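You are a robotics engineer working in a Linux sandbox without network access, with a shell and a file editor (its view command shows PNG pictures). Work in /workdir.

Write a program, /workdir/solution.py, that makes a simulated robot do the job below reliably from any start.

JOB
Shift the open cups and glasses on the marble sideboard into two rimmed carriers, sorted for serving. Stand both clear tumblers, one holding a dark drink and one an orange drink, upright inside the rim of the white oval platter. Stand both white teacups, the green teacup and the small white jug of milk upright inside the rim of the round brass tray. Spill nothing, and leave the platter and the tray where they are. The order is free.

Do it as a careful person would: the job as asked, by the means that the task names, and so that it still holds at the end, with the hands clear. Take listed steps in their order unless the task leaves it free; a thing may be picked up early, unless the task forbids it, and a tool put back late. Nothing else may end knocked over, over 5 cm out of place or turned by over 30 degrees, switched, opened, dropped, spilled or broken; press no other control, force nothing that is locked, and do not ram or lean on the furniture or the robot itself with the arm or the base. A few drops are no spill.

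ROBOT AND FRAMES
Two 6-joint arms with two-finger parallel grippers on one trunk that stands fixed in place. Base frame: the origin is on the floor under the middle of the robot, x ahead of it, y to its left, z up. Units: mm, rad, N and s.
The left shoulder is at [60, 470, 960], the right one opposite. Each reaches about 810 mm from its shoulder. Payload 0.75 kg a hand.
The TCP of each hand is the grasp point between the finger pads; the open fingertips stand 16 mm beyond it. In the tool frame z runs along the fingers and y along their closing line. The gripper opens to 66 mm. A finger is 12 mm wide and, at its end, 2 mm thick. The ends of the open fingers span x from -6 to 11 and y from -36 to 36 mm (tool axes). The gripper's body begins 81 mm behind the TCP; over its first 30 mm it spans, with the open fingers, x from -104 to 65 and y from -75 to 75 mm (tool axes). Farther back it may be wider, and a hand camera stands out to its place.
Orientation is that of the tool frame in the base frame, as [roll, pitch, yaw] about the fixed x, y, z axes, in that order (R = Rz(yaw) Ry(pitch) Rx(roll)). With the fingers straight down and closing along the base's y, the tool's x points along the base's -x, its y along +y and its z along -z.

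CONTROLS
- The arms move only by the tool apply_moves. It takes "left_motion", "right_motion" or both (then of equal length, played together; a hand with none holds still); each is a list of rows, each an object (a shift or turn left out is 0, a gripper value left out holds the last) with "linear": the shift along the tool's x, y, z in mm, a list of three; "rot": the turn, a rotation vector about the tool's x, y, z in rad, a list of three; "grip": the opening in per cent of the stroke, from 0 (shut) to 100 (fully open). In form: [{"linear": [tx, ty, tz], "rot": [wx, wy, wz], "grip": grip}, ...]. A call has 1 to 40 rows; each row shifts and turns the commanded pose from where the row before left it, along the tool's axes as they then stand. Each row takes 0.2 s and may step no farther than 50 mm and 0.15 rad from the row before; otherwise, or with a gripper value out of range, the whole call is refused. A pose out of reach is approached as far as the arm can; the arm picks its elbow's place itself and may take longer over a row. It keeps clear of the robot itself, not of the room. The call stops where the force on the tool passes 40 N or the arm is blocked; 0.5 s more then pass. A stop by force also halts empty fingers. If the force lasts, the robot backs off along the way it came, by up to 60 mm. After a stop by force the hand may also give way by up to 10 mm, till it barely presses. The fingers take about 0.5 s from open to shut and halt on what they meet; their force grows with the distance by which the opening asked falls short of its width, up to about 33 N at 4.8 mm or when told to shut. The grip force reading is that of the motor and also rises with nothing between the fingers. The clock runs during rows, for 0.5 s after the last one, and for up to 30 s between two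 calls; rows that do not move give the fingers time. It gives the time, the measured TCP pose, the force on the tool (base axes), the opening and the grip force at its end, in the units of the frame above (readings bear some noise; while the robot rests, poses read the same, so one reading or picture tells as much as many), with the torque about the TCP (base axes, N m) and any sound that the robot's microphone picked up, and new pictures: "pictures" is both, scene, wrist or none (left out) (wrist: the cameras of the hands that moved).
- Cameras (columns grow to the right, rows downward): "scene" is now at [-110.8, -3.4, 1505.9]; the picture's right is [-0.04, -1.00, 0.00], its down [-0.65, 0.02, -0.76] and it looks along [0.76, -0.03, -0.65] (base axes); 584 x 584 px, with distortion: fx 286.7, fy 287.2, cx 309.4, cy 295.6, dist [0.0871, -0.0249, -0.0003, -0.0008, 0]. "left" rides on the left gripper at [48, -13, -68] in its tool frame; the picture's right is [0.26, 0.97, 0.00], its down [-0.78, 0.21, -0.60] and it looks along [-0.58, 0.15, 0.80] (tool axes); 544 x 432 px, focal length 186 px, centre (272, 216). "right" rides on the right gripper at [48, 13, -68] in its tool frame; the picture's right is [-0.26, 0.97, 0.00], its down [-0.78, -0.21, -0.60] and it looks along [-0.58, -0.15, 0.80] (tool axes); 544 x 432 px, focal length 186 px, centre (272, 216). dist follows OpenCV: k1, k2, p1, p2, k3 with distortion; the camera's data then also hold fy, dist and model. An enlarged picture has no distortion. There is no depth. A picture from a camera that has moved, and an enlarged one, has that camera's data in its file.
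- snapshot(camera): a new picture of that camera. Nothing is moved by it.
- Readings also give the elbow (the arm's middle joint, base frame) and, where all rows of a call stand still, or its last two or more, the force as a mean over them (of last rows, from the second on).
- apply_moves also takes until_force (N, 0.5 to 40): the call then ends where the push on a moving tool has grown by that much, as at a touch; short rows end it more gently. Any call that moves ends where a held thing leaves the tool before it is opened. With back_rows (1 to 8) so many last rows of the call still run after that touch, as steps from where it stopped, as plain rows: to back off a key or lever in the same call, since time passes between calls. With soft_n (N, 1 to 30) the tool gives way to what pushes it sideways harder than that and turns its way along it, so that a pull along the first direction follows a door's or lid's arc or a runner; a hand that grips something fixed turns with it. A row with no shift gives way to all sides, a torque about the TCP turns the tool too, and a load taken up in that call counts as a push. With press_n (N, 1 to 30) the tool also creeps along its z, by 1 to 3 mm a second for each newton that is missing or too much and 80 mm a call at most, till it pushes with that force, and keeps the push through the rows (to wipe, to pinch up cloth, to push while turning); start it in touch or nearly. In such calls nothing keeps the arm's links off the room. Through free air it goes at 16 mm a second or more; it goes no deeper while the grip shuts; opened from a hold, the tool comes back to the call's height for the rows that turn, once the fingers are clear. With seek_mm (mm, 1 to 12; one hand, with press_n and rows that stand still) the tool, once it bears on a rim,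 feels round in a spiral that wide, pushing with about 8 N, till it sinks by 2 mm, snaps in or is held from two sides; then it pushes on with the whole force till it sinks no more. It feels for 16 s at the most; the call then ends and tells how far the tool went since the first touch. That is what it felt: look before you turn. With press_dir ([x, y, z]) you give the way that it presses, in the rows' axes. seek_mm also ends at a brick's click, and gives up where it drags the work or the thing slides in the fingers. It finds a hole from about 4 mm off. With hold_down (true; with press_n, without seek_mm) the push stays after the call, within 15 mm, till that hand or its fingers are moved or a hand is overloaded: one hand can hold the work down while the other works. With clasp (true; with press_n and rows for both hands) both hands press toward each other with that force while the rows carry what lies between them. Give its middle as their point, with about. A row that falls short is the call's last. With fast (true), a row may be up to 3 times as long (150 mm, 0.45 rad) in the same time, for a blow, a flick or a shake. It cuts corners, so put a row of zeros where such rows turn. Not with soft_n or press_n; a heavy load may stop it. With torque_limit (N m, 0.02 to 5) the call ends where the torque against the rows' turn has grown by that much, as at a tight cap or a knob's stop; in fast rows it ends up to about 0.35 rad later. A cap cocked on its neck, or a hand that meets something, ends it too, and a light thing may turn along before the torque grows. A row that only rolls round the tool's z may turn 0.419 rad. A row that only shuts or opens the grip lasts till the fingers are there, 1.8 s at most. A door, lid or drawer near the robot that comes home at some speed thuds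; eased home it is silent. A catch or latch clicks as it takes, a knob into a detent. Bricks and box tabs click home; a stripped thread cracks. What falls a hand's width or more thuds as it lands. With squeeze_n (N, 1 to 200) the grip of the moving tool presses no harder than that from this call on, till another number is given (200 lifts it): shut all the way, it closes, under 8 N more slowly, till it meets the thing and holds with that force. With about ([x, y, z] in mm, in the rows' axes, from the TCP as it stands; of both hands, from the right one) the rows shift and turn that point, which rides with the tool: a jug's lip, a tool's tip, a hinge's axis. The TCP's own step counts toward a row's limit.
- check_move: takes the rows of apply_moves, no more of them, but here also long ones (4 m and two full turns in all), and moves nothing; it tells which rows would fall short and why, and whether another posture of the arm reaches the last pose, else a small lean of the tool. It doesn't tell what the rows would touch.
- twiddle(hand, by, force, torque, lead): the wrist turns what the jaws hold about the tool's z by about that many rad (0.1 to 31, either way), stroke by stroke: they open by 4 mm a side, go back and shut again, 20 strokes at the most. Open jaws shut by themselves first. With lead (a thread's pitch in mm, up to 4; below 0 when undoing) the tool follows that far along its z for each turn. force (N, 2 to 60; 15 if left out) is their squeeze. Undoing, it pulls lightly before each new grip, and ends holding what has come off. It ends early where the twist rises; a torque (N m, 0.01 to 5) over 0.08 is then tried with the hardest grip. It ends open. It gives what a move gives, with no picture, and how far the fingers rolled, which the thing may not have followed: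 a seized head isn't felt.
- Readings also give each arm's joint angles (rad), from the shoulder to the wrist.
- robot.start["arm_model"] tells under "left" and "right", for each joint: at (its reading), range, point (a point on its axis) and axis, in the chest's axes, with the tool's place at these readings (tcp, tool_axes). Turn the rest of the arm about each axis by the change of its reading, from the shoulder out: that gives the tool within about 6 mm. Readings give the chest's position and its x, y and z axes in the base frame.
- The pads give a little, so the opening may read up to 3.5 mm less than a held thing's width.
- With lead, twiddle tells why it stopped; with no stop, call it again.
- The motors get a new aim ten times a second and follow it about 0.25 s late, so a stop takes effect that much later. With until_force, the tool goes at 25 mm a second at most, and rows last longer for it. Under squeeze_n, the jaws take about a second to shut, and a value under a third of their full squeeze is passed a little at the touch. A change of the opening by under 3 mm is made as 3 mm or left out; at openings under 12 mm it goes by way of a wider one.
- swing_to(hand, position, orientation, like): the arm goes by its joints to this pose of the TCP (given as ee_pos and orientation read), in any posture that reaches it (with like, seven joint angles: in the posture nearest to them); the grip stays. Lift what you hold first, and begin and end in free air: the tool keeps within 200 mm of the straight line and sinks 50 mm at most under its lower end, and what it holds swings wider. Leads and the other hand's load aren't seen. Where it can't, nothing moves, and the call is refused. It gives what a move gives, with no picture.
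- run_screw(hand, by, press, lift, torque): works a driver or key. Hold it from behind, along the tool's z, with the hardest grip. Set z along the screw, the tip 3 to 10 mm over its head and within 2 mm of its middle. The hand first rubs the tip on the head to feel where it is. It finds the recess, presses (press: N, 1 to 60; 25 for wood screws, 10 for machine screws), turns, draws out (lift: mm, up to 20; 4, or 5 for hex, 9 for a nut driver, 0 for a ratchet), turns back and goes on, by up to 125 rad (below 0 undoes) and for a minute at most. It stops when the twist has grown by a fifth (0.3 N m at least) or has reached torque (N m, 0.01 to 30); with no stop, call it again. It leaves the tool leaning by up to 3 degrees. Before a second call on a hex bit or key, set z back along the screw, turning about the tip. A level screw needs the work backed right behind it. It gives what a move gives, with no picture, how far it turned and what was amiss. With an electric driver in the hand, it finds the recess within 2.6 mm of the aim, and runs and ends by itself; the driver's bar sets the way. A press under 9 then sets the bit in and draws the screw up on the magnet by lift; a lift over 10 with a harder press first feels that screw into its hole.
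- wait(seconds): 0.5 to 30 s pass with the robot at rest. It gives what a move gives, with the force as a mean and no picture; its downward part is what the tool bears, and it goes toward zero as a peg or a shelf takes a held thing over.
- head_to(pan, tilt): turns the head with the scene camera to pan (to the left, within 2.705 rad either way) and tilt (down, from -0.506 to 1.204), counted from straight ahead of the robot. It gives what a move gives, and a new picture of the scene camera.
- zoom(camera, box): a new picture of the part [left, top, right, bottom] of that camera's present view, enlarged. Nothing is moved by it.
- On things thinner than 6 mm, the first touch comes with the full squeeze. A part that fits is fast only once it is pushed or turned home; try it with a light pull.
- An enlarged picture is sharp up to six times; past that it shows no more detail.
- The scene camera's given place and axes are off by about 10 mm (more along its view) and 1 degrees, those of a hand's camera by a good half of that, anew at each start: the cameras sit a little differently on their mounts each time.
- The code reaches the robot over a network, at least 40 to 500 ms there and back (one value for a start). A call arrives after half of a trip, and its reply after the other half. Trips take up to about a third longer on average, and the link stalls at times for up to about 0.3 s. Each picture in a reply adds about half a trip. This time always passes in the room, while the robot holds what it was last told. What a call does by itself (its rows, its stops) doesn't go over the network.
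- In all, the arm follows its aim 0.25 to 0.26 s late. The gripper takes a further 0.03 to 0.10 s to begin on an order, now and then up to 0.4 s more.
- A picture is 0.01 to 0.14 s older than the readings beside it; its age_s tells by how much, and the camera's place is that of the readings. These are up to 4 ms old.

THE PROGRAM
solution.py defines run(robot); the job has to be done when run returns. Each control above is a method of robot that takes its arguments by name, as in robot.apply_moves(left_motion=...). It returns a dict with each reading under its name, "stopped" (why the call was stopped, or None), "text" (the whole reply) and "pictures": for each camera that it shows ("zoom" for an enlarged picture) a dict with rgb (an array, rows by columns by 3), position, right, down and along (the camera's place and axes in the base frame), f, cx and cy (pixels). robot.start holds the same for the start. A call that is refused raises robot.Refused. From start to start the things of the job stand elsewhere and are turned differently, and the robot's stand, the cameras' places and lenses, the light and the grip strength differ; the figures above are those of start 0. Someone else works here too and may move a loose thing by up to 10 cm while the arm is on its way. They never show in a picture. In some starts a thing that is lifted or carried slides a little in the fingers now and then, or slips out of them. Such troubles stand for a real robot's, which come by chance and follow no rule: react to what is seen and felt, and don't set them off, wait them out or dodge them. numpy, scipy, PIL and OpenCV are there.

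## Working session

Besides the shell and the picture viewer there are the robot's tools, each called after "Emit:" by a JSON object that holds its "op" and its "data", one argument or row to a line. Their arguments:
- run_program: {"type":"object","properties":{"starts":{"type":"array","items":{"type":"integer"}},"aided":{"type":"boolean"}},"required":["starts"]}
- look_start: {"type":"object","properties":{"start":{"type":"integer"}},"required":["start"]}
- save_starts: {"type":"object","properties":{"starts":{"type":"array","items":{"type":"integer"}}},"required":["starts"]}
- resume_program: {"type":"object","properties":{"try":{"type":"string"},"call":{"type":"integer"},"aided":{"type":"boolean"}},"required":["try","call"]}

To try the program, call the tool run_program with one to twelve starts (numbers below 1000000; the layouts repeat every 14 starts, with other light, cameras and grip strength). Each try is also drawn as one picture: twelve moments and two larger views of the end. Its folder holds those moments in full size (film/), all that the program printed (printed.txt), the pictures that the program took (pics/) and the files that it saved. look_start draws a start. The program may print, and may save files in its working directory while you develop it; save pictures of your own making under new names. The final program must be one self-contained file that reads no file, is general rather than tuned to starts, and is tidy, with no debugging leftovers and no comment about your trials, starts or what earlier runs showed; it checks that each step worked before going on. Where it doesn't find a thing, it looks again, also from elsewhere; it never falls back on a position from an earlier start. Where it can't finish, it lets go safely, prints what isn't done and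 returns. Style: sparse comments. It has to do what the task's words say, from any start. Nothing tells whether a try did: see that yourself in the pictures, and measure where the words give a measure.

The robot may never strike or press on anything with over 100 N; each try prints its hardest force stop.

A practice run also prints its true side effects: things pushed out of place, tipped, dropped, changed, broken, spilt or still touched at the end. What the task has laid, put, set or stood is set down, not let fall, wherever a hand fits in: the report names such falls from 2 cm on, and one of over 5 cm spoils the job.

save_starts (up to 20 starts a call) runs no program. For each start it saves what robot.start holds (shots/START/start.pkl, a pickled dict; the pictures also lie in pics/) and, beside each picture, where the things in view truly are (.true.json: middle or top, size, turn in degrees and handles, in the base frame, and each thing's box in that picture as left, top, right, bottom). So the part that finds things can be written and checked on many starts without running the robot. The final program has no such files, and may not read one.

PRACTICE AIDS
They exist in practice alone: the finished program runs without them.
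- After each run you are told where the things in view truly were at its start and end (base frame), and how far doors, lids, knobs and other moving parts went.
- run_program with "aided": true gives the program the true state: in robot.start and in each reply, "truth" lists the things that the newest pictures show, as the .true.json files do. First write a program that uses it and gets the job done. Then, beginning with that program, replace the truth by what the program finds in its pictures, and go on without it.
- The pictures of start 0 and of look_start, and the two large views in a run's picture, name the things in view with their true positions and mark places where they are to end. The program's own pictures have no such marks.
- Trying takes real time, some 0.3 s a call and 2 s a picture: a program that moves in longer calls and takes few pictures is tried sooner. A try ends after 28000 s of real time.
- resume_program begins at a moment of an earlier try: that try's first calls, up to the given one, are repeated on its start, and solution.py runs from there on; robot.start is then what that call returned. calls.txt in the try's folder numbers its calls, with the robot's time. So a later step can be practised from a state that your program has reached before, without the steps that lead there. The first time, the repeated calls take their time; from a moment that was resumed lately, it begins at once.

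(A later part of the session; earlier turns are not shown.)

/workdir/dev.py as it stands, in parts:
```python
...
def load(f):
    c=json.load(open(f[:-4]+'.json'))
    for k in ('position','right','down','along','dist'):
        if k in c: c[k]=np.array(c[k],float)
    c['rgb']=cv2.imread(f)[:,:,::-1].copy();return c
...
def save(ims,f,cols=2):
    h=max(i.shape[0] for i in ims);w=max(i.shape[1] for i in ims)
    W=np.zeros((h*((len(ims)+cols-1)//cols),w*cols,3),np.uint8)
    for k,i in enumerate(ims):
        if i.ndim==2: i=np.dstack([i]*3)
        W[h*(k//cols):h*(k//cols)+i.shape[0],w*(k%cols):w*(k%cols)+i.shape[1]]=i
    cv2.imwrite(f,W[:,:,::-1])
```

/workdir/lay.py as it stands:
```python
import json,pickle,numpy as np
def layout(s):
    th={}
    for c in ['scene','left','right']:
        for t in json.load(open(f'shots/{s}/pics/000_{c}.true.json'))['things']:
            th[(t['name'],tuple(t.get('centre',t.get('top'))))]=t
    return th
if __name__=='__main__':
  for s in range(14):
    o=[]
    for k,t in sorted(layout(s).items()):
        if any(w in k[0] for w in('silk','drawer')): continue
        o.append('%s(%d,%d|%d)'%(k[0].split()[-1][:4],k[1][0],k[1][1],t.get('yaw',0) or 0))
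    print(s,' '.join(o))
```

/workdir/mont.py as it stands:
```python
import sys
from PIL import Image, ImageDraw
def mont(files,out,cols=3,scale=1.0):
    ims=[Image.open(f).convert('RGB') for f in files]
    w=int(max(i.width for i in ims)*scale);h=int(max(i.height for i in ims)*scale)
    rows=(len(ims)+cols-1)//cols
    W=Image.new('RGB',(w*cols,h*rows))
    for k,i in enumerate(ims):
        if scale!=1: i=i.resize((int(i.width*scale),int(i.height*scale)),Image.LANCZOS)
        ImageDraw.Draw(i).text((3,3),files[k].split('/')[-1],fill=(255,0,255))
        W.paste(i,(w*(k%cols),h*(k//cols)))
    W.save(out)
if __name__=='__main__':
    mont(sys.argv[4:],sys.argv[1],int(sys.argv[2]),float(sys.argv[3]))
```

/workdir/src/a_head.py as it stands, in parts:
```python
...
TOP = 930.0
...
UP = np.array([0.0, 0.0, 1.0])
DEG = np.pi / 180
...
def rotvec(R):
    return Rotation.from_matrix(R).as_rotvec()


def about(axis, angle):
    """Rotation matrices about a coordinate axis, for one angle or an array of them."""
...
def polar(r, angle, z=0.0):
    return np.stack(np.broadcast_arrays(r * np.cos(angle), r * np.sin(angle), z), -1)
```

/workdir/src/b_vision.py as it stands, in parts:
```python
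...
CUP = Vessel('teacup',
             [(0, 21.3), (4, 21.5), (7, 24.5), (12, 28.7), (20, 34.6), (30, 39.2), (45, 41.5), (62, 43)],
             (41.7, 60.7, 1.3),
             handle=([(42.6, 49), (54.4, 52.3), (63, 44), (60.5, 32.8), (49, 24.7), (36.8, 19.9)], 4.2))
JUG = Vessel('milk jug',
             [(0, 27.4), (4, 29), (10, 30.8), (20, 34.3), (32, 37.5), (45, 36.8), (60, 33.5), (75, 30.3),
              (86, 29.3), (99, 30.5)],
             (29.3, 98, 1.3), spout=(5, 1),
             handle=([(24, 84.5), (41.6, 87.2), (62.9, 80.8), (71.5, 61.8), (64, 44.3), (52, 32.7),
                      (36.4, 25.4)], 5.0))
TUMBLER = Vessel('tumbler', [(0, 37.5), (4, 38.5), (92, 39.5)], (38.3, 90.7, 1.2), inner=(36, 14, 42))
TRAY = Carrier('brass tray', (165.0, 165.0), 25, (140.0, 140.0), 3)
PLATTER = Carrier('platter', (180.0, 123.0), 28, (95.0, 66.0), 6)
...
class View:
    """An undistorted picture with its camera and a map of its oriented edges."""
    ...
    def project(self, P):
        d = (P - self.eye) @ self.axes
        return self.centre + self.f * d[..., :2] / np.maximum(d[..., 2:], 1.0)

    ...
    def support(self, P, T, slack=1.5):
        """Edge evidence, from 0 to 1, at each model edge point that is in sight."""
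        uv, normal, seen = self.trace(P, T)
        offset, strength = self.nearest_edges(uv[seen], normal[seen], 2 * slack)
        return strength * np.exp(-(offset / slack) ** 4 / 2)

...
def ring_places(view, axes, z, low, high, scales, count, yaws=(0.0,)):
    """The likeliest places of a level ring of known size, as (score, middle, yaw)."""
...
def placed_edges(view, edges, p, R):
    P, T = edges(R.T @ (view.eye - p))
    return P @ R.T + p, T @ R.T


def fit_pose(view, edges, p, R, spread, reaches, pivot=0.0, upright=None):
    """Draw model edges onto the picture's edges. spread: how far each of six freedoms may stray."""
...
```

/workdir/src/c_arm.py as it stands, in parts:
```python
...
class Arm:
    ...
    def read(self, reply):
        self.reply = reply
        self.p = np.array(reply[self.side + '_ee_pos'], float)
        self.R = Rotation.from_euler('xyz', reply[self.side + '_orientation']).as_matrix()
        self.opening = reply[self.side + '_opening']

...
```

Emit:
{"op": "run_program", "data": {
  "starts": [14,15,16,17,18,19,20,22,23,24,25,27]
}}

```text
start 14: the program ran to its end; ended at 21 s after 14 calls; force stops 0; side effects: none; picture: runs/008_start14/film.png
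truly, at the start (base frame, mm): tumbler middle [588.0, -481.0, 976.0], turned 116.0 degrees; platter top [535.0, -210.0, 936.0], turned 0.0 degrees; tumbler middle [389.0, -412.0, 976.0], turned -61.0 degrees; teacup middle [423.0, -550.0, 961.0], turned 83.0 degrees; brass tray top [520.0, 90.0, 933.0], turned -90.0 degrees; teacup middle [389.0, 342.0, 961.0], turned 88.0 degrees; teacup middle [530.0, 342.0, 961.0], turned 90.0 degrees; milk jug middle [435.0, 552.0, 980.0], turned -101.0 degrees; drawer key middle [365.0, 40.0, 842.0], turned to -0.0 degrees (shut 0.0, open 90.0); brass tray middle [520.0, 90.0, 943.0], turned -90.0 degrees; candle drawer ring middle [352.0, -695.0, 832.0], turned to 0.0 degrees (shut 0.0, open 120.0); silk daisy middle [547.0, 357.0, 1181.0], turned -90.0 degrees; silk marigold middle [588.0, 319.0, 1181.0], turned -90.0 degrees; silk marigold middle [570.0, 344.0, 1212.0], turned -90.0 degrees; silk marigold middle [609.0, 308.0, 1205.0], turned -90.0 degrees; silk marigold middle [546.0, 409.0, 1181.0], turned -90.0 degrees
truly, at the end (base frame, mm): tumbler middle [588.0, -481.0, 976.0], turned 116.0 degrees; platter top [535.0, -210.0, 936.0], turned 0.0 degrees; tumbler middle [389.0, -412.0, 976.0], turned -61.0 degrees; teacup middle [423.0, -550.0, 961.0], turned 83.0 degrees; brass tray top [520.0, 90.0, 933.0], turned -90.0 degrees; teacup middle [389.0, 342.0, 961.0], turned 88.0 degrees; teacup middle [530.0, 342.0, 961.0], turned 90.0 degrees; milk jug middle [435.0, 552.0, 980.0], turned -101.0 degrees; candle drawer ring middle [352.0, -695.0, 832.0], turned to 0.0 degrees (shut 0.0, open 120.0); linen drawer ring middle [352.0, 795.0, 832.0], turned to 0.0 degrees (shut 0.0, open 120.0)
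truly, parts that move: drawer key turns from 0 (shut) to 90 (open) degrees: -0 at the start, -0 to -0 on the way, -0 at the end; candle drawer ring turns from 0 (shut) to 120 (open) degrees: 0 at the start, 0 to 0 on the way, 0 at the end; linen drawer ring turns from 0 (shut) to 120 (open) degrees: 0 at the start, 0 to 0 on the way, 0 at the end
left [ 144.3  617.9 1138.9] 10.3 [[ 0.2  0.   0.4  0.   0.1  0.4]
 [ 0.  -0.5  0.   0.   0.   0. ]]
right [ 149.1 -620.5 1139.9] 13.7 [[ 0.   0.  -0.   0.   0.1  0.3]
 [ 0.3  0.1  0.   0.   0.   0. ]]

start 15: the program ran to its end; ended at 18 s after 14 calls; force stops 0; side effects: none; picture: runs/008_start15/film.png
truly, at the start (base frame, mm): tumbler middle [482.0, -372.0, 976.0], turned 179.0 degrees; platter top [485.0, -160.0, 936.0], turned 0.0 degrees; tumbler middle [343.0, -428.0, 976.0], turned 170.0 degrees; teacup middle [469.0, -510.0, 961.0], turned 54.0 degrees; brass tray top [470.0, 140.0, 933.0], turned -90.0 degrees; teacup middle [336.0, 404.0, 961.0], turned -103.0 degrees; teacup middle [480.0, 392.0, 961.0], turned 90.0 degrees; milk jug middle [382.0, 603.0, 980.0], turned 131.0 degrees; brass tray middle [470.0, 140.0, 943.0], turned -90.0 degrees; silk daisy middle [497.0, 407.0, 1181.0], turned -90.0 degrees; silk marigold middle [520.0, 394.0, 1212.0], turned -90.0 degrees; candle drawer ring middle [302.0, -645.0, 832.0], turned to 0.0 degrees (shut 0.0, open 120.0); silk marigold middle [559.0, 358.0, 1205.0], turned -90.0 degrees; drawer key middle [315.0, 90.0, 842.0], turned to -0.0 degrees (shut 0.0, open 90.0); silk marigold middle [496.0, 459.0, 1181.0], turned -90.0 degrees; silk marigold middle [558.0, 388.0, 1237.0], turned -90.0 degrees
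truly, at the end (base frame, mm): tumbler middle [482.0, -372.0, 976.0], turned 179.0 degrees; platter top [485.0, -160.0, 936.0], turned 0.0 degrees; tumbler middle [343.0, -428.0, 976.0], turned 170.0 degrees; teacup middle [469.0, -510.0, 961.0], turned 54.0 degrees; brass tray top [470.0, 140.0, 933.0], turned -90.0 degrees; teacup middle [336.0, 404.0, 961.0], turned -103.0 degrees; teacup middle [480.0, 392.0, 961.0], turned 90.0 degrees; milk jug middle [382.0, 603.0, 980.0], turned 131.0 degrees; candle drawer ring middle [302.0, -645.0, 832.0], turned to 0.0 degrees (shut 0.0, open 120.0); linen drawer ring middle [302.0, 845.0, 832.0], turned to 0.0 degrees (shut 0.0, open 120.0); silver drawer ring middle [302.0, 385.0, 832.0], turned to 0.0 degrees (shut 0.0, open 120.0)
truly, parts that move: candle drawer ring turns from 0 (shut) to 120 (open) degrees: 0 at the start, 0 to 0 on the way, 0 at the end; drawer key turns from 0 (shut) to 90 (open) degrees: -0 at the start, -0 to -0 on the way, -0 at the end; linen drawer ring turns from 0 (shut) to 120 (open) degrees: 0 at the start, 0 to 0 on the way, 0 at the end; silver drawer ring turns from 0 (shut) to 120 (open) degrees: 0 at the start, 0 to 0 on the way, 0 at the end
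left [ 144.1  617.8 1139.7] 9.1 [[ 0.1  0.   0.4  0.   0.   0.3]
 [ 0.  -0.6  0.   0.   0.   0. ]]
right [ 146.4 -620.2 1139.9] 12.4 [[ 0.   0.   0.1  0.   0.2  0.1]
 [-0.1 -0.1  0.   0.   0.   0. ]]

start 16: the program ran to its end; ended at 21 s after 14 calls; force stops 0; side effects: none; picture: runs/008_start16/film.png
truly, at the start (base frame, mm): tumbler middle [570.0, -397.0, 976.0], turned 86.0 degrees; platter top [535.0, -110.0, 936.0], turned 0.0 degrees; tumbler middle [457.0, -359.0, 976.0], turned -122.0 degrees; teacup middle [541.0, -496.0, 961.0], turned -180.0 degrees; brass tray top [520.0, 190.0, 933.0], turned -90.0 degrees; teacup middle [399.0, 458.0, 961.0], turned -134.0 degrees; teacup middle [530.0, 442.0, 961.0], turned 90.0 degrees; milk jug middle [429.0, 651.0, 980.0], turned -16.0 degrees; brass tray middle [520.0, 190.0, 943.0], turned -90.0 degrees; candle drawer ring middle [352.0, -595.0, 832.0], turned to 0.0 degrees (shut 0.0, open 120.0); drawer key middle [365.0, 140.0, 842.0], turned to -0.0 degrees (shut 0.0, open 90.0); silk daisy middle [547.0, 457.0, 1181.0], turned -90.0 degrees; silk marigold middle [588.0, 419.0, 1181.0], turned -90.0 degrees; silk marigold middle [570.0, 444.0, 1212.0], turned -90.0 degrees; silk marigold middle [609.0, 408.0, 1205.0], turned -90.0 degrees; silk marigold middle [546.0, 509.0, 1181.0], turned -90.0 degrees
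truly, at the end (base frame, mm): tumbler middle [570.0, -397.0, 976.0], turned 86.0 degrees; platter top [535.0, -110.0, 936.0], turned 0.0 degrees; tumbler middle [457.0, -359.0, 976.0], turned -122.0 degrees; teacup middle [541.0, -496.0, 961.0], turned -180.0 degrees; brass tray top [520.0, 190.0, 933.0], turned -90.0 degrees; teacup middle [399.0, 458.0, 961.0], turned -134.0 degrees; teacup middle [530.0, 442.0, 961.0], turned 90.0 degrees; candle drawer ring middle [352.0, -595.0, 832.0], turned to 0.0 degrees (shut 0.0, open 120.0); silver drawer ring middle [352.0, 435.0, 832.0], turned to 0.0 degrees (shut 0.0, open 120.0)
truly, parts that move: candle drawer ring turns from 0 (shut) to 120 (open) degrees: 0 at the start, 0 to 0 on the way, 0 at the end; drawer key turns from 0 (shut) to 90 (open) degrees: -0 at the start, -0 to -0 on the way, -0 at the end; silver drawer ring turns from 0 (shut) to 120 (open) degrees: 0 at the start, 0 to 0 on the way, 0 at the end
left [ 144.6  619.4 1138.7] 9.5 [[ 0.1  0.   0.3  0.   0.2  0.4]
 [ 0.  -0.2  0.   0.   0.   0. ]]
right [ 147.7 -621.  1137.9] 13.0 [[0.  0.  0.2 0.  0.1 0.2]
 [0.2 0.1 0.  0.  0.  0. ]]

start 17: the program ran to its end; ended at 22 s after 14 calls; force stops 0; side effects: none; picture: runs/008_start17/film.png
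truly, at the start (base frame, mm): tumbler middle [590.0, -451.0, 976.0], turned 153.0 degrees; platter top [535.0, -160.0, 936.0], turned 0.0 degrees; tumbler middle [447.0, -347.0, 976.0], turned -172.0 degrees; teacup middle [397.0, -566.0, 961.0], turned -143.0 degrees; brass tray top [520.0, 140.0, 933.0], turned -90.0 degrees; teacup middle [403.0, 421.0, 961.0], turned 55.0 degrees; teacup middle [530.0, 392.0, 961.0], turned 90.0 degrees; milk jug middle [501.0, 656.0, 980.0], turned 46.0 degrees; brass tray middle [520.0, 140.0, 943.0], turned -90.0 degrees; silk daisy middle [547.0, 407.0, 1181.0], turned -90.0 degrees; silk marigold middle [588.0, 369.0, 1181.0], turned -90.0 degrees; candle drawer ring middle [352.0, -645.0, 832.0], turned to 0.0 degrees (shut 0.0, open 120.0); drawer key middle [365.0, 90.0, 842.0], turned to -0.0 degrees (shut 0.0, open 90.0); silk marigold middle [570.0, 394.0, 1212.0], turned -90.0 degrees; silk marigold middle [609.0, 358.0, 1205.0], turned -90.0 degrees; silk marigold middle [546.0, 459.0, 1181.0], turned -90.0 degrees
truly, at the end (base frame, mm): tumbler middle [590.0, -451.0, 976.0], turned 153.0 degrees; platter top [535.0, -160.0, 936.0], turned 0.0 degrees; tumbler middle [447.0, -347.0, 976.0], turned -172.0 degrees; teacup middle [397.0, -566.0, 961.0], turned -143.0 degrees; brass tray top [520.0, 140.0, 933.0], turned -90.0 degrees; teacup middle [403.0, 421.0, 961.0], turned 55.0 degrees; teacup middle [530.0, 392.0, 961.0], turned 90.0 degrees; candle drawer ring middle [352.0, -645.0, 832.0], turned to 0.0 degrees (shut 0.0, open 120.0); linen drawer ring middle [352.0, 845.0, 832.0], turned to 0.0 degrees (shut 0.0, open 120.0); silver drawer ring middle [352.0, 385.0, 832.0], turned to 0.0 degrees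 (shut 0.0, open 120.0)
truly, parts that move: candle drawer ring turns from 0 (shut) to 120 (open) degrees: 0 at the start, 0 to 0 on the way, 0 at the end; drawer key turns from 0 (shut) to 90 (open) degrees: -0 at the start, -0 to -0 on the way, -0 at the end; linen drawer ring turns from 0 (shut) to 120 (open) degrees: 0 at the start, 0 to 0 on the way, 0 at the end; silver drawer ring turns from 0 (shut) to 120 (open) degrees: 0 at the start, 0 to 0 on the way, 0 at the end
left [ 148.3  620.6 1138.5] 9.7 [[-0.4  0.   0.1  0.   0.1 -0.1]
 [ 0.   0.1  0.   0.   0.   0. ]]
right [ 147.  -620.2 1138.9] 13.2 [[0.  0.  0.1 0.  0.2 0.2]
 [0.1 0.  0.  0.  0.  0. ]]

start 18: the program ran to its end; ended at 20 s after 14 calls; force stops 0; side effects: none; picture: runs/008_start18/film.png
truly, at the start (base frame, mm): tumbler middle [555.0, -324.0, 976.0], turned 42.0 degrees; platter top [535.0, -110.0, 936.0], turned 0.0 degrees; tumbler middle [410.0, -290.0, 976.0], turned -90.0 degrees; teacup middle [394.0, -406.0, 961.0], turned -95.0 degrees; brass tray top [520.0, 190.0, 933.0], turned -90.0 degrees; teacup middle [379.0, 436.0, 961.0], turned -89.0 degrees; teacup middle [530.0, 442.0, 961.0], turned 90.0 degrees; milk jug middle [464.0, 651.0, 980.0], turned -172.0 degrees; brass tray middle [520.0, 190.0, 943.0], turned -90.0 degrees; drawer key middle [365.0, 140.0, 842.0], turned to -0.0 degrees (shut 0.0, open 90.0); silk daisy middle [547.0, 457.0, 1181.0], turned -90.0 degrees; silk marigold middle [588.0, 419.0, 1181.0], turned -90.0 degrees; candle drawer ring middle [352.0, -595.0, 832.0], turned to 0.0 degrees (shut 0.0, open 120.0); silk marigold middle [570.0, 444.0, 1212.0], turned -90.0 degrees; silk marigold middle [609.0, 408.0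, 1205.0], turned -90.0 degrees; silk marigold middle [546.0, 509.0, 1181.0], turned -90.0 degrees
truly, at the end (base frame, mm): tumbler middle [555.0, -324.0, 976.0], turned 42.0 degrees; platter top [535.0, -110.0, 936.0], turned 0.0 degrees; tumbler middle [410.0, -290.0, 976.0], turned -90.0 degrees; teacup middle [394.0, -406.0, 961.0], turned -95.0 degrees; brass tray top [520.0, 190.0, 933.0], turned -90.0 degrees; milk jug middle [464.0, 651.0, 980.0], turned -172.0 degrees; candle drawer ring middle [352.0, -595.0, 832.0], turned to 0.0 degrees (shut 0.0, open 120.0); silver drawer ring middle [352.0, 435.0, 832.0], turned to 0.0 degrees (shut 0.0, open 120.0)
truly, parts that move: drawer key turns from 0 (shut) to 90 (open) degrees: -0 at the start, -0 to -0 on the way, -0 at the end; candle drawer ring turns from 0 (shut) to 120 (open) degrees: 0 at the start, 0 to 0 on the way, 0 at the end; silver drawer ring turns from 0 (shut) to 120 (open) degrees: 0 at the start, 0 to 0 on the way, 0 at the end
left [ 146.2  620.3 1138.7] 9.1 [[-0.   0.   0.2  0.   0.1  0.1]
 [ 0.  -0.1  0.   0.   0.   0. ]]
right [ 147.2 -619.1 1139.4] 13.3 [[ 0.   0.   0.2  0.   0.   0. ]
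 [ 0.2 -0.2  0.   0.   0.   0. ]]

start 19: the program ran to its end; ended at 24 s after 14 calls; force stops 0; side effects: none; picture: runs/008_start19/film.png
truly, at the start (base frame, mm): tumbler middle [519.0, -414.0, 976.0], turned 161.0 degrees; platter top [535.0, -210.0, 936.0], turned 0.0 degrees; tumbler middle [410.0, -390.0, 976.0], turned -90.0 degrees; teacup middle [547.0, -619.0, 961.0], turned -51.0 degrees; brass tray top [520.0, 90.0, 933.0], turned -90.0 degrees; teacup middle [385.0, 357.0, 961.0], turned 104.0 degrees; teacup middle [530.0, 342.0, 961.0], turned 90.0 degrees; milk jug middle [389.0, 567.0, 980.0], turned 65.0 degrees; serving platter middle [535.0, -210.0, 944.0], turned 0.0 degrees; drawer key middle [365.0, 40.0, 842.0], turned to -0.0 degrees (shut 0.0, open 90.0); silver drawer ring middle [352.0, -235.0, 832.0], turned to 0.0 degrees (shut 0.0, open 120.0); brass tray middle [520.0, 90.0, 943.0], turned -90.0 degrees; silk daisy middle [547.0, 357.0, 1181.0], turned -90.0 degrees; silk marigold middle [588.0, 319.0, 1181.0], turned -90.0 degrees; silk marigold middle [570.0, 344.0, 1212.0], turned -90.0 degrees; silk marigold middle [609.0, 308.0, 1205.0], turned -90.0 degrees
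truly, at the end (base frame, mm): tumbler middle [519.0, -414.0, 976.0], turned 161.0 degrees; platter top [535.0, -210.0, 936.0], turned 0.0 degrees; tumbler middle [410.0, -390.0, 976.0], turned -90.0 degrees; teacup middle [547.0, -619.0, 961.0], turned -51.0 degrees; brass tray top [520.0, 90.0, 933.0], turned -90.0 degrees; teacup middle [385.0, 357.0, 961.0], turned 104.0 degrees; teacup middle [530.0, 342.0, 961.0], turned 90.0 degrees; milk jug middle [389.0, 567.0, 980.0], turned 65.0 degrees; candle drawer ring middle [352.0, -695.0, 832.0], turned to 0.0 degrees (shut 0.0, open 120.0); linen drawer ring middle [352.0, 795.0, 832.0], turned to 0.0 degrees (shut 0.0, open 120.0)
truly, parts that move: drawer key turns from 0 (shut) to 90 (open) degrees: -0 at the start, -0 to -0 on the way, -0 at the end; silver drawer ring turns from 0 (shut) to 120 (open) degrees: 0 at the start, 0 to 0 on the way, 0 at the end; linen drawer ring turns from 0 (shut) to 120 (open) degrees: 0 at the start, 0 to 0 on the way, 0 at the end; candle drawer ring turns from 0 (shut) to 120 (open) degrees: 0 at the start, 0 to 0 on the way, 0 at the end
left [ 145.3  617.8 1139.5] 10.2 [[-0.   0.   0.3  0.   0.2  0.1]
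 [ 0.  -0.4  0.   0.   0.   0. ]]
right [ 145.6 -619.  1139.5] 17.7 [[ 0.   0.   0.3  0.   0.   0. ]
 [ 0.  -0.4  0.   0.   0.  -0.2]]

start 20: the program ran to its end; ended at 27 s after 14 calls; force stops 0; side effects: none; picture: runs/008_start20/film.png
truly, at the start (base frame, mm): tumbler middle [566.0, -489.0, 976.0], turned 89.0 degrees; platter top [535.0, -210.0, 936.0], turned 0.0 degrees; tumbler middle [382.0, -408.0, 976.0], turned 175.0 degrees; teacup middle [396.0, -633.0, 961.0], turned 30.0 degrees; brass tray top [520.0, 90.0, 933.0], turned -90.0 degrees; teacup middle [398.0, 332.0, 961.0], turned 29.0 degrees; teacup middle [530.0, 342.0, 961.0], turned 90.0 degrees; milk jug middle [453.0, 531.0, 980.0], turned 90.0 degrees; serving platter middle [535.0, -210.0, 944.0], turned 0.0 degrees; silver drawer ring middle [352.0, -235.0, 832.0], turned to 0.0 degrees (shut 0.0, open 120.0); drawer key middle [365.0, 40.0, 842.0], turned to -0.0 degrees (shut 0.0, open 90.0); brass tray middle [520.0, 90.0, 943.0], turned -90.0 degrees; silk daisy middle [547.0, 357.0, 1181.0], turned -90.0 degrees; silk marigold middle [588.0, 319.0, 1181.0], turned -90.0 degrees; silk marigold middle [570.0, 344.0, 1212.0], turned -90.0 degrees; silk marigold middle [546.0, 409.0, 1181.0], turned -90.0 degrees
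truly, at the end (base frame, mm): tumbler middle [566.0, -489.0, 976.0], turned 89.0 degrees; platter top [535.0, -210.0, 936.0], turned 0.0 degrees; tumbler middle [382.0, -408.0, 976.0], turned 175.0 degrees; teacup middle [396.0, -633.0, 961.0], turned 30.0 degrees; brass tray top [520.0, 90.0, 933.0], turned -90.0 degrees; teacup middle [398.0, 332.0, 961.0], turned 29.0 degrees; teacup middle [530.0, 342.0, 961.0], turned 90.0 degrees; milk jug middle [453.0, 531.0, 980.0], turned 90.0 degrees; candle drawer ring middle [352.0, -695.0, 832.0], turned to 0.0 degrees (shut 0.0, open 120.0); linen drawer ring middle [352.0, 795.0, 832.0], turned to 0.0 degrees (shut 0.0, open 120.0)
truly, parts that move: silver drawer ring turns from 0 (shut) to 120 (open) degrees: 0 at the start, 0 to 0 on the way, 0 at the end; drawer key turns from 0 (shut) to 90 (open) degrees: -0 at the start, -0 to -0 on the way, -0 at the end; linen drawer ring turns from 0 (shut) to 120 (open) degrees: 0 at the start, 0 to 0 on the way, 0 at the end; candle drawer ring turns from 0 (shut) to 120 (open) degrees: 0 at the start, 0 to 0 on the way, 0 at the end
left [ 142.8  616.5 1139.2] 10.3 [[ 0.4  0.   0.6  0.   0.2  0.5]
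 [ 0.  -0.8  0.   0.   0.   0. ]]
right [ 144.6 -617.4 1139.7] 18.4 [[ 0.   0.   0.4  0.   0.2  0. ]
 [-0.2 -0.6  0.   0.   0.  -0.3]]

start 22: the program ran to its end; ended at 26 s after 14 calls; force stops 0; side effects: none; picture: runs/008_start22/film.png
truly, at the start (base frame, mm): tumbler middle [516.0, -344.0, 976.0], turned 93.0 degrees; platter top [535.0, -110.0, 936.0], turned 0.0 degrees; tumbler middle [385.0, -336.0, 976.0], turned -88.0 degrees; teacup middle [467.0, -498.0, 961.0], turned 38.0 degrees; brass tray top [520.0, 190.0, 933.0], turned -90.0 degrees; teacup middle [410.0, 442.0, 961.0], turned 90.0 degrees; teacup middle [530.0, 442.0, 961.0], turned 90.0 degrees; milk jug middle [529.0, 707.0, 980.0], turned 4.0 degrees; brass tray middle [520.0, 190.0, 943.0], turned -90.0 degrees; drawer key middle [365.0, 140.0, 842.0], turned to -0.0 degrees (shut 0.0, open 90.0); silver drawer ring middle [352.0, -135.0, 832.0], turned to 0.0 degrees (shut 0.0, open 120.0); serving platter middle [535.0, -110.0, 944.0], turned 0.0 degrees; silk daisy middle [547.0, 457.0, 1181.0], turned -90.0 degrees; silk marigold middle [588.0, 419.0, 1181.0], turned -90.0 degrees; silk marigold middle [570.0, 444.0, 1212.0], turned -90.0 degrees; silk marigold middle [609.0, 408.0, 1205.0], turned -90.0 degrees
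truly, at the end (base frame, mm): tumbler middle [516.0, -344.0, 976.0], turned 93.0 degrees; platter top [535.0, -110.0, 936.0], turned 0.0 degrees; tumbler middle [385.0, -336.0, 976.0], turned -88.0 degrees; teacup middle [467.0, -498.0, 961.0], turned 38.0 degrees; brass tray top [520.0, 190.0, 933.0], turned -90.0 degrees; milk jug middle [529.0, 707.0, 980.0], turned 4.0 degrees; candle drawer ring middle [352.0, -595.0, 832.0], turned to 0.0 degrees (shut 0.0, open 120.0); silver drawer ring middle [352.0, 435.0, 832.0], turned to 0.0 degrees (shut 0.0, open 120.0)
truly, parts that move: drawer key turns from 0 (shut) to 90 (open) degrees: -0 at the start, -0 to -0 on the way, -0 at the end; silver drawer ring turns from 0 (shut) to 120 (open) degrees: 0 at the start, 0 to 0 on the way, 0 at the end; silver drawer ring turns from 0 (shut) to 120 (open) degrees: 0 at the start, 0 to 0 on the way, 0 at the end; silver drawer ring turns from 0 (shut) to 120 (open) degrees: 0 at the start, 0 to 0 on the way, 0 at the end; candle drawer ring turns from 0 (shut) to 120 (open) degrees: 0 at the start, 0 to 0 on the way, 0 at the end
left [ 144.3  618.6 1139.8] 9.5 [[ 0.1  0.   0.3  0.   0.2  0.3]
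 [ 0.  -0.4  0.   0.   0.   0. ]]
right [ 148.8 -619.8 1137.2] 18.2 [[0.  0.  0.3 0.  0.  0. ]
 [0.4 0.  0.  0.  0.  0.3]]

start 23: the program ran to its end; ended at 25 s after 14 calls; force stops 0; side effects: none; picture: runs/008_start23/film.png
truly, at the start (base frame, mm): tumbler middle [534.0, -350.0, 976.0], turned 98.0 degrees; platter top [485.0, -160.0, 936.0], turned 0.0 degrees; tumbler middle [358.0, -350.0, 976.0], turned -156.0 degrees; teacup middle [511.0, -552.0, 961.0], turned -84.0 degrees; brass tray top [470.0, 140.0, 933.0], turned -90.0 degrees; teacup middle [349.0, 397.0, 961.0], turned -145.0 degrees; teacup middle [480.0, 392.0, 961.0], turned 90.0 degrees; milk jug middle [354.0, 616.0, 980.0], turned 95.0 degrees; brass tray middle [470.0, 140.0, 943.0], turned -90.0 degrees; silk daisy middle [497.0, 407.0, 1181.0], turned -90.0 degrees; silk marigold middle [538.0, 369.0, 1181.0], turned -90.0 degrees; silk marigold middle [520.0, 394.0, 1212.0], turned -90.0 degrees; serving platter middle [485.0, -160.0, 944.0], turned 0.0 degrees; silk marigold middle [559.0, 358.0, 1205.0], turned -90.0 degrees; drawer key middle [315.0, 90.0, 842.0], turned to -0.0 degrees (shut 0.0, open 90.0); silver drawer ring middle [302.0, -185.0, 832.0], turned to 0.0 degrees (shut 0.0, open 120.0)
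truly, at the end (base frame, mm): tumbler middle [534.0, -350.0, 976.0], turned 98.0 degrees; platter top [485.0, -160.0, 936.0], turned 0.0 degrees; tumbler middle [358.0, -350.0, 976.0], turned -156.0 degrees; teacup middle [511.0, -552.0, 961.0], turned -84.0 degrees; brass tray top [470.0, 140.0, 933.0], turned -90.0 degrees; teacup middle [480.0, 392.0, 961.0], turned 90.0 degrees; milk jug middle [354.0, 616.0, 980.0], turned 95.0 degrees; candle drawer ring middle [302.0, -645.0, 832.0], turned to 0.0 degrees (shut 0.0, open 120.0); linen drawer ring middle [302.0, 845.0, 832.0], turned to 0.0 degrees (shut 0.0, open 120.0); silver drawer ring middle [302.0, 385.0, 832.0], turned to 0.0 degrees (shut 0.0, open 120.0)
truly, parts that move: drawer key turns from 0 (shut) to 90 (open) degrees: -0 at the start, -0 to -0 on the way, -0 at the end; silver drawer ring turns from 0 (shut) to 120 (open) degrees: 0 at the start, 0 to 0 on the way, 0 at the end; candle drawer ring turns from 0 (shut) to 120 (open) degrees: 0 at the start, 0 to 0 on the way, 0 at the end; linen drawer ring turns from 0 (shut) to 120 (open) degrees: 0 at the start, 0 to 0 on the way, 0 at the end
left [ 144.4  618.3 1140.2] 9.3 [[ 0.1  0.   0.2  0.   0.4  0.3]
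 [ 0.  -0.3  0.   0.   0.   0. ]]
right [ 145.2 -619.3 1138.9] 17.8 [[ 0.   0.   0.3  0.   0.1  0. ]
 [-0.2 -0.3  0.   0.   0.  -0.4]]

start 24: the program ran to its end; ended at 20 s after 14 calls; force stops 0; side effects: none; picture: runs/008_start24/film.png
truly, at the start (base frame, mm): tumbler middle [614.0, -449.0, 976.0], turned 66.0 degrees; platter top [535.0, -160.0, 936.0], turned 0.0 degrees; tumbler middle [395.0, -346.0, 976.0], turned 100.0 degrees; teacup middle [463.0, -557.0, 961.0], turned -86.0 degrees; brass tray top [520.0, 140.0, 933.0], turned -90.0 degrees; teacup middle [410.0, 392.0, 961.0], turned 90.0 degrees; teacup middle [530.0, 392.0, 961.0], turned 90.0 degrees; milk jug middle [488.0, 622.0, 980.0], turned 79.0 degrees; candle drawer ring middle [352.0, -645.0, 832.0], turned to 0.0 degrees (shut 0.0, open 120.0); drawer key middle [365.0, 90.0, 842.0], turned to -0.0 degrees (shut 0.0, open 90.0); brass tray middle [520.0, 140.0, 943.0], turned -90.0 degrees; silk daisy middle [547.0, 407.0, 1181.0], turned -90.0 degrees; silk marigold middle [588.0, 369.0, 1181.0], turned -90.0 degrees; silk marigold middle [570.0, 394.0, 1212.0], turned -90.0 degrees; silk marigold middle [609.0, 358.0, 1205.0], turned -90.0 degrees; serving platter middle [535.0, -160.0, 944.0], turned 0.0 degrees
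truly, at the end (base frame, mm): tumbler middle [614.0, -449.0, 976.0], turned 66.0 degrees; platter top [535.0, -160.0, 936.0], turned 0.0 degrees; tumbler middle [395.0, -346.0, 976.0], turned 100.0 degrees; teacup middle [463.0, -557.0, 961.0], turned -86.0 degrees; brass tray top [520.0, 140.0, 933.0], turned -90.0 degrees; teacup middle [410.0, 392.0, 961.0], turned 90.0 degrees; teacup middle [530.0, 392.0, 961.0], turned 90.0 degrees; milk jug middle [488.0, 622.0, 980.0], turned 79.0 degrees; candle drawer ring middle [352.0, -645.0, 832.0], turned to 0.0 degrees (shut 0.0, open 120.0); linen drawer ring middle [352.0, 845.0, 832.0], turned to 0.0 degrees (shut 0.0, open 120.0); silver drawer ring middle [352.0, 385.0, 832.0], turned to 0.0 degrees (shut 0.0, open 120.0)
truly, parts that move: candle drawer ring turns from 0 (shut) to 120 (open) degrees: 0 at the start, 0 to 0 on the way, 0 at the end; drawer key turns from 0 (shut) to 90 (open) degrees: -0 at the start, -0 to -0 on the way, -0 at the end; linen drawer ring turns from 0 (shut) to 120 (open) degrees: 0 at the start, 0 to 0 on the way, 0 at the end; silver drawer ring turns from 0 (shut) to 120 (open) degrees: 0 at the start, 0 to 0 on the way, 0 at the end
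left [ 146.3  618.9 1138.3] 10.1 [[-0.1  0.   0.3  0.   0.1 -0.1]
 [ 0.  -0.2  0.   0.   0.   0. ]]
right [ 146.1 -621.4 1138.8] 13.4 [[ 0.   0.   0.2  0.  -0.  -0.1]
 [-0.3 -0.1  0.   0.   0.   0. ]]

start 25: the program ran to its end; ended at 30 s after 14 calls; force stops 0; side effects: none; picture: runs/008_start25/film.png
truly, at the start (base frame, mm): tumbler middle [566.0, -396.0, 976.0], turned 2.0 degrees; platter top [535.0, -160.0, 936.0], turned 0.0 degrees; tumbler middle [424.0, -364.0, 976.0], turned 34.0 degrees; teacup middle [522.0, -522.0, 961.0], turned 84.0 degrees; brass tray top [520.0, 140.0, 933.0], turned -90.0 degrees; teacup middle [396.0, 387.0, 961.0], turned -109.0 degrees; teacup middle [530.0, 392.0, 961.0], turned 90.0 degrees; milk jug middle [435.0, 583.0, 980.0], turned 154.0 degrees; brass tray middle [520.0, 140.0, 943.0], turned -90.0 degrees; silk daisy middle [547.0, 407.0, 1181.0], turned -90.0 degrees; drawer key middle [365.0, 90.0, 842.0], turned to -0.0 degrees (shut 0.0, open 90.0); silver drawer ring middle [352.0, -185.0, 832.0], turned to 0.0 degrees (shut 0.0, open 120.0); silk marigold middle [570.0, 394.0, 1212.0], turned -90.0 degrees; serving platter middle [535.0, -160.0, 944.0], turned 0.0 degrees; silk marigold middle [546.0, 459.0, 1181.0], turned -90.0 degrees; silk marigold middle [609.0, 358.0, 1205.0], turned -90.0 degrees
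truly, at the end (base frame, mm): tumbler middle [566.0, -396.0, 976.0], turned 2.0 degrees; platter top [535.0, -160.0, 936.0], turned 0.0 degrees; tumbler middle [424.0, -364.0, 976.0], turned 34.0 degrees; teacup middle [522.0, -522.0, 961.0], turned 84.0 degrees; brass tray top [520.0, 140.0, 933.0], turned -90.0 degrees; teacup middle [396.0, 387.0, 961.0], turned -109.0 degrees; teacup middle [530.0, 392.0, 961.0], turned 90.0 degrees; milk jug middle [435.0, 583.0, 980.0], turned 154.0 degrees; candle drawer ring middle [352.0, -645.0, 832.0], turned to 0.0 degrees (shut 0.0, open 120.0); linen drawer ring middle [352.0, 845.0, 832.0], turned to 0.0 degrees (shut 0.0, open 120.0); silver drawer ring middle [352.0, 385.0, 832.0], turned to 0.0 degrees (shut 0.0, open 120.0)
truly, parts that move: drawer key turns from 0 (shut) to 90 (open) degrees: -0 at the start, -0 to -0 on the way, -0 at the end; silver drawer ring turns from 0 (shut) to 120 (open) degrees: 0 at the start, 0 to 0 on the way, 0 at the end; linen drawer ring turns from 0 (shut) to 120 (open) degrees: 0 at the start, 0 to 0 on the way, 0 at the end; candle drawer ring turns from 0 (shut) to 120 (open) degrees: 0 at the start, 0 to 0 on the way, 0 at the end
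left [ 144.2  617.1 1139.8] 9.9 [[-0.1  0.   0.3  0.   0.3  0.2]
 [ 0.  -0.5  0.   0.   0.   0. ]]
right [ 145.7 -617.4 1139. ] 18.9 [[ 0.   0.   0.5  0.   0.   0. ]
 [ 0.1 -0.6  0.   0.   0.  -0.2]]

start 27: the program ran to its end; ended at 19 s after 14 calls; force stops 0; side effects: none; picture: runs/008_start27/film.png
truly, at the start (base frame, mm): tumbler middle [526.0, -481.0, 976.0], turned -56.0 degrees; platter top [485.0, -160.0, 936.0], turned 0.0 degrees; tumbler middle [328.0, -352.0, 976.0], turned 76.0 degrees; teacup middle [355.0, -539.0, 961.0], turned 20.0 degrees; brass tray top [470.0, 140.0, 933.0], turned -90.0 degrees; teacup middle [357.0, 466.0, 961.0], turned 91.0 degrees; teacup middle [480.0, 392.0, 961.0], turned 90.0 degrees; milk jug middle [347.0, 598.0, 980.0], turned 93.0 degrees; candle drawer ring middle [302.0, -645.0, 832.0], turned to 0.0 degrees (shut 0.0, open 120.0); brass tray middle [470.0, 140.0, 943.0], turned -90.0 degrees; drawer key middle [315.0, 90.0, 842.0], turned to -0.0 degrees (shut 0.0, open 90.0); silk daisy middle [497.0, 407.0, 1181.0], turned -90.0 degrees; silk marigold middle [538.0, 369.0, 1181.0], turned -90.0 degrees; silk marigold middle [520.0, 394.0, 1212.0], turned -90.0 degrees; silk marigold middle [559.0, 358.0, 1205.0], turned -90.0 degrees; silk marigold middle [496.0, 459.0, 1181.0], turned -90.0 degrees
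truly, at the end (base frame, mm): tumbler middle [526.0, -481.0, 976.0], turned -56.0 degrees; platter top [485.0, -160.0, 936.0], turned 0.0 degrees; tumbler middle [328.0, -352.0, 976.0], turned 76.0 degrees; teacup middle [355.0, -539.0, 961.0], turned 20.0 degrees; brass tray top [470.0, 140.0, 933.0], turned -90.0 degrees; teacup middle [357.0, 466.0, 961.0], turned 91.0 degrees; teacup middle [480.0, 392.0, 961.0], turned 90.0 degrees; milk jug middle [347.0, 598.0, 980.0], turned 93.0 degrees; candle drawer ring middle [302.0, -645.0, 832.0], turned to 0.0 degrees (shut 0.0, open 120.0); linen drawer ring middle [302.0, 845.0, 832.0], turned to 0.0 degrees (shut 0.0, open 120.0); silver drawer ring middle [302.0, 385.0, 832.0], turned to 0.0 degrees (shut 0.0, open 120.0)
truly, parts that move: candle drawer ring turns from 0 (shut) to 120 (open) degrees: 0 at the start, 0 to 0 on the way, 0 at the end; drawer key turns from 0 (shut) to 90 (open) degrees: -0 at the start, -0 to -0 on the way, -0 at the end; candle drawer slides from 0 (shut) to 400 (open) mm: 0 at the start, 0 to 0 on the way, 0 at the end; linen drawer ring turns from 0 (shut) to 120 (open) degrees: 0 at the start, 0 to 0 on the way, 0 at the end; silver drawer ring turns from 0 (shut) to 120 (open) degrees: 0 at the start, 0 to 0 on the way, 0 at the end
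left [ 145.9  620.7 1139.7] 9.9 [[ 0.2  0.   0.1  0.   0.2  0.3]
 [ 0.  -0.1  0.   0.   0.   0. ]]
right [ 147.8 -620.5 1138.7] 13.2 [[0.  0.  0.1 0.  0.1 0.2]
 [0.1 0.  0.  0.  0.  0. ]]
```

```bash
cd /workdir; ls runs/008_start22/pics | grep png | tr '\n' ' '; python3 mont.py /tmp/m.png 4 0.75 runs/008_start22/pics/0*_{zoom,scene}.png runs/008_start22/pics/00[1-9]_{left,right}.png 2>&1 | tail -1
```

```text
000_left.png 000_right.png 000_scene.png 003_left.png 005_right.png 007_scene.png 008_zoom.png 009_scene.png 010_zoom.png 011_zoom.png 012_zoom.png 013_scene.png 014_zoom.png 015_zoom.png 016_zoom.png 
```

View /tmp/m.png

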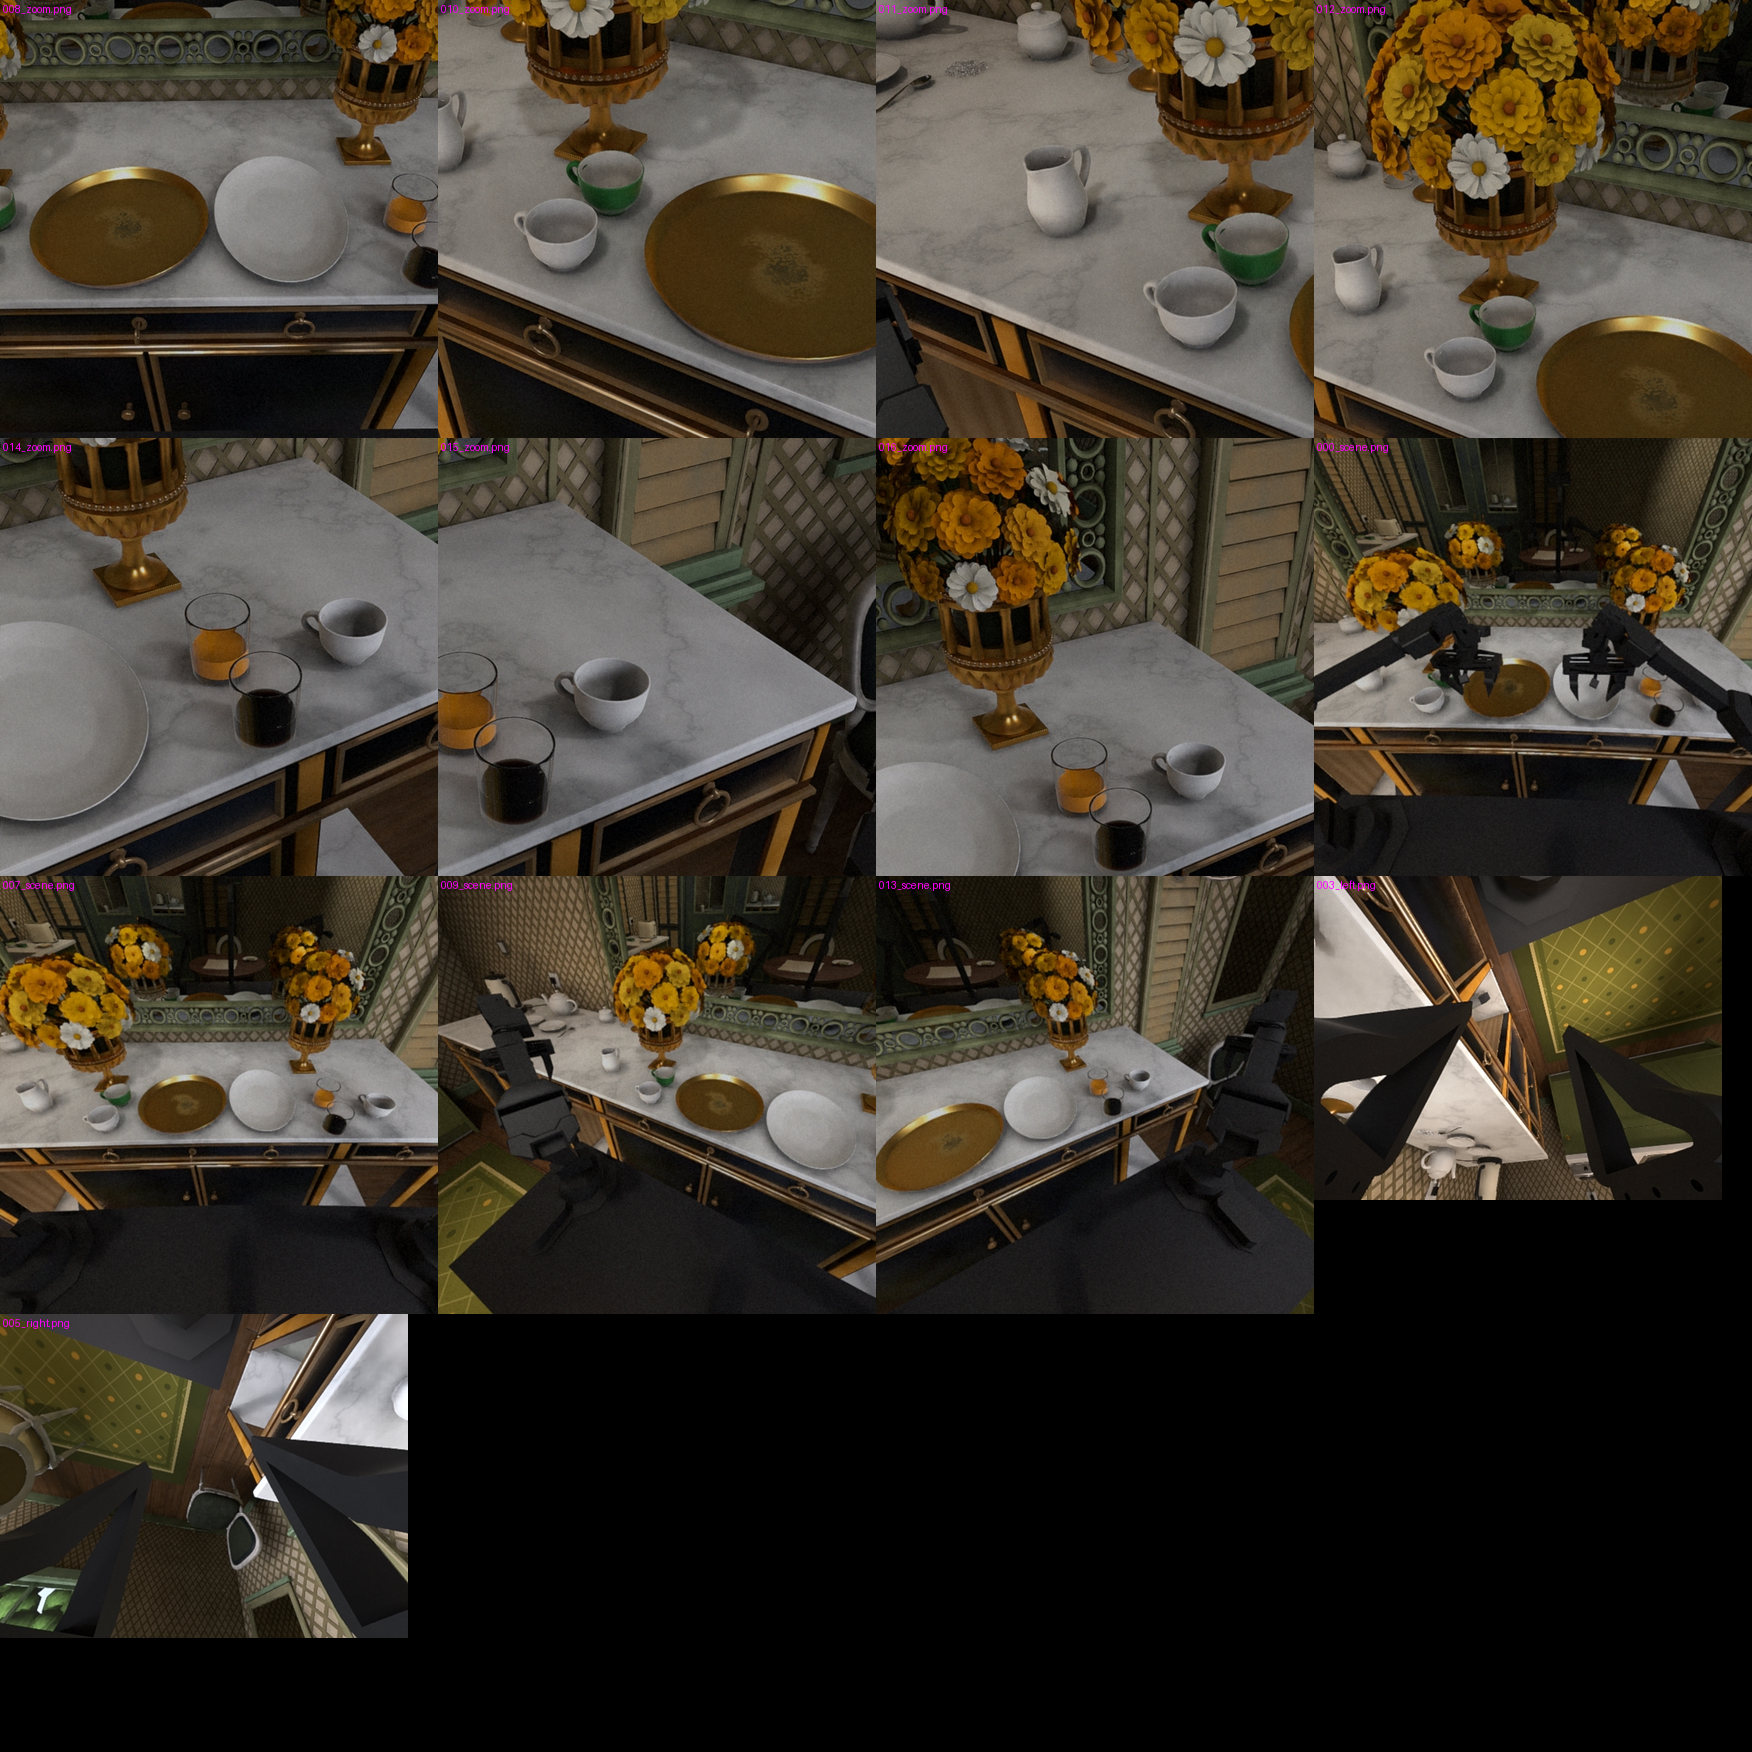

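```bash
cd /workdir && cat > vt.py <<'E'
exec(open('src/a_head.py').read()+open('src/b_vision.py').read())
from dev import load,save
from lay import layout
import glob,pickle,time
np.set_printoptions(precision=1,suppress=True,linewidth=200)
RUNS=sorted(glob.glob('runs/00[78]_start*'),key=lambda r:int(r.split('start')[1])%14)
def truth(s):
    T=[]
    for (n,c),t in layout(s%14).items():
        y=(t.get('yaw') or 0)*DEG;c=np.array(c)
        if n=='teacup': T.append((CUP,np.r_[c[:2],TOP]-polar(13,y),y))
        elif n=='milk jug': T.append((JUG,np.r_[c[:2],TOP]-polar(20,y),y))
        elif n=='tumbler': T.append((TUMBLER,np.r_[c[:2],TOP],0))
        elif n=='brass tray' and 'top' in t: T.append((TRAY,np.r_[c[:2],TOP],0))
        elif n=='platter': T.append((PLATTER,np.r_[c[:2],TOP],y))
    return T
def overlay(v,items,s=1):
    im=cv2.resize(v.rgb,None,fx=s,fy=s,interpolation=cv2.INTER_CUBIC)
    for P,col in items:
        for u in v.project(P):
            u=np.round((u+.5)*s-.5).astype(int)
            if 0<=u[0]<im.shape[1] and 0<=u[1]<im.shape[0]: im[u[1]:u[1]+1+(s>1),u[0]:u[0]+1+(s>1)]=col
    return im
E
cat > /tmp/t.py <<'E'
exec(open('vt.py').read())
ims=[]
for r in RUNS:
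    s=int(r.split('start')[1]);T=truth(s);v=View(load(r+'/pics/008_zoom.png'));it=[];o=[]
    for sh,yaws in((TRAY,(0.,)),(PLATTER,np.arange(-20,21,5)*DEG)):
        t=[t for t in T if t[0] is sh][0]
        c=ring_places(v,sh.axes,TOP+sh.height,(350,-350),(650,350),(.97,.985,1,1.015,1.03),3,yaws)
        p,R=c[0][1]-sh.height*UP,about(2,c[0][2])
        p,R=fit_pose(v,sh.edges,p,R,[30,30,30,.03,.03,.2 if sh is PLATTER else 1e-3],(6,4,3,2,2,1.5),sh.height)
        P,Tn=placed_edges(v,sh.edges,p,R);it.append((P,(0,255,0)))
        o+=[np.round([k[0] for k in c],2).tolist(),p-t[1],rotvec(R)/DEG,v.support(P,Tn).mean().round(2)]
    print(s,*o)
    ims.append(overlay(v,it,2)[330:880])
save(ims[:2],'/tmp/m.png',1)
E
time python3 - < /tmp/t.py
```

```text
Traceback (most recent call last):
  File "<stdin>", line 4, in <module>
  File "/workdir/dev.py", line 6, in load
    c=json.load(open(f[:-4]+'.json'))
                ~~~~^^^^^^^^^^^^^^^^
FileNotFoundError: [Errno 2] No such file or directory: 'runs/008_start14/pics/008_zoom.json'

real	0m3.612s
user	0m1.667s
sys	0m0.480s
```

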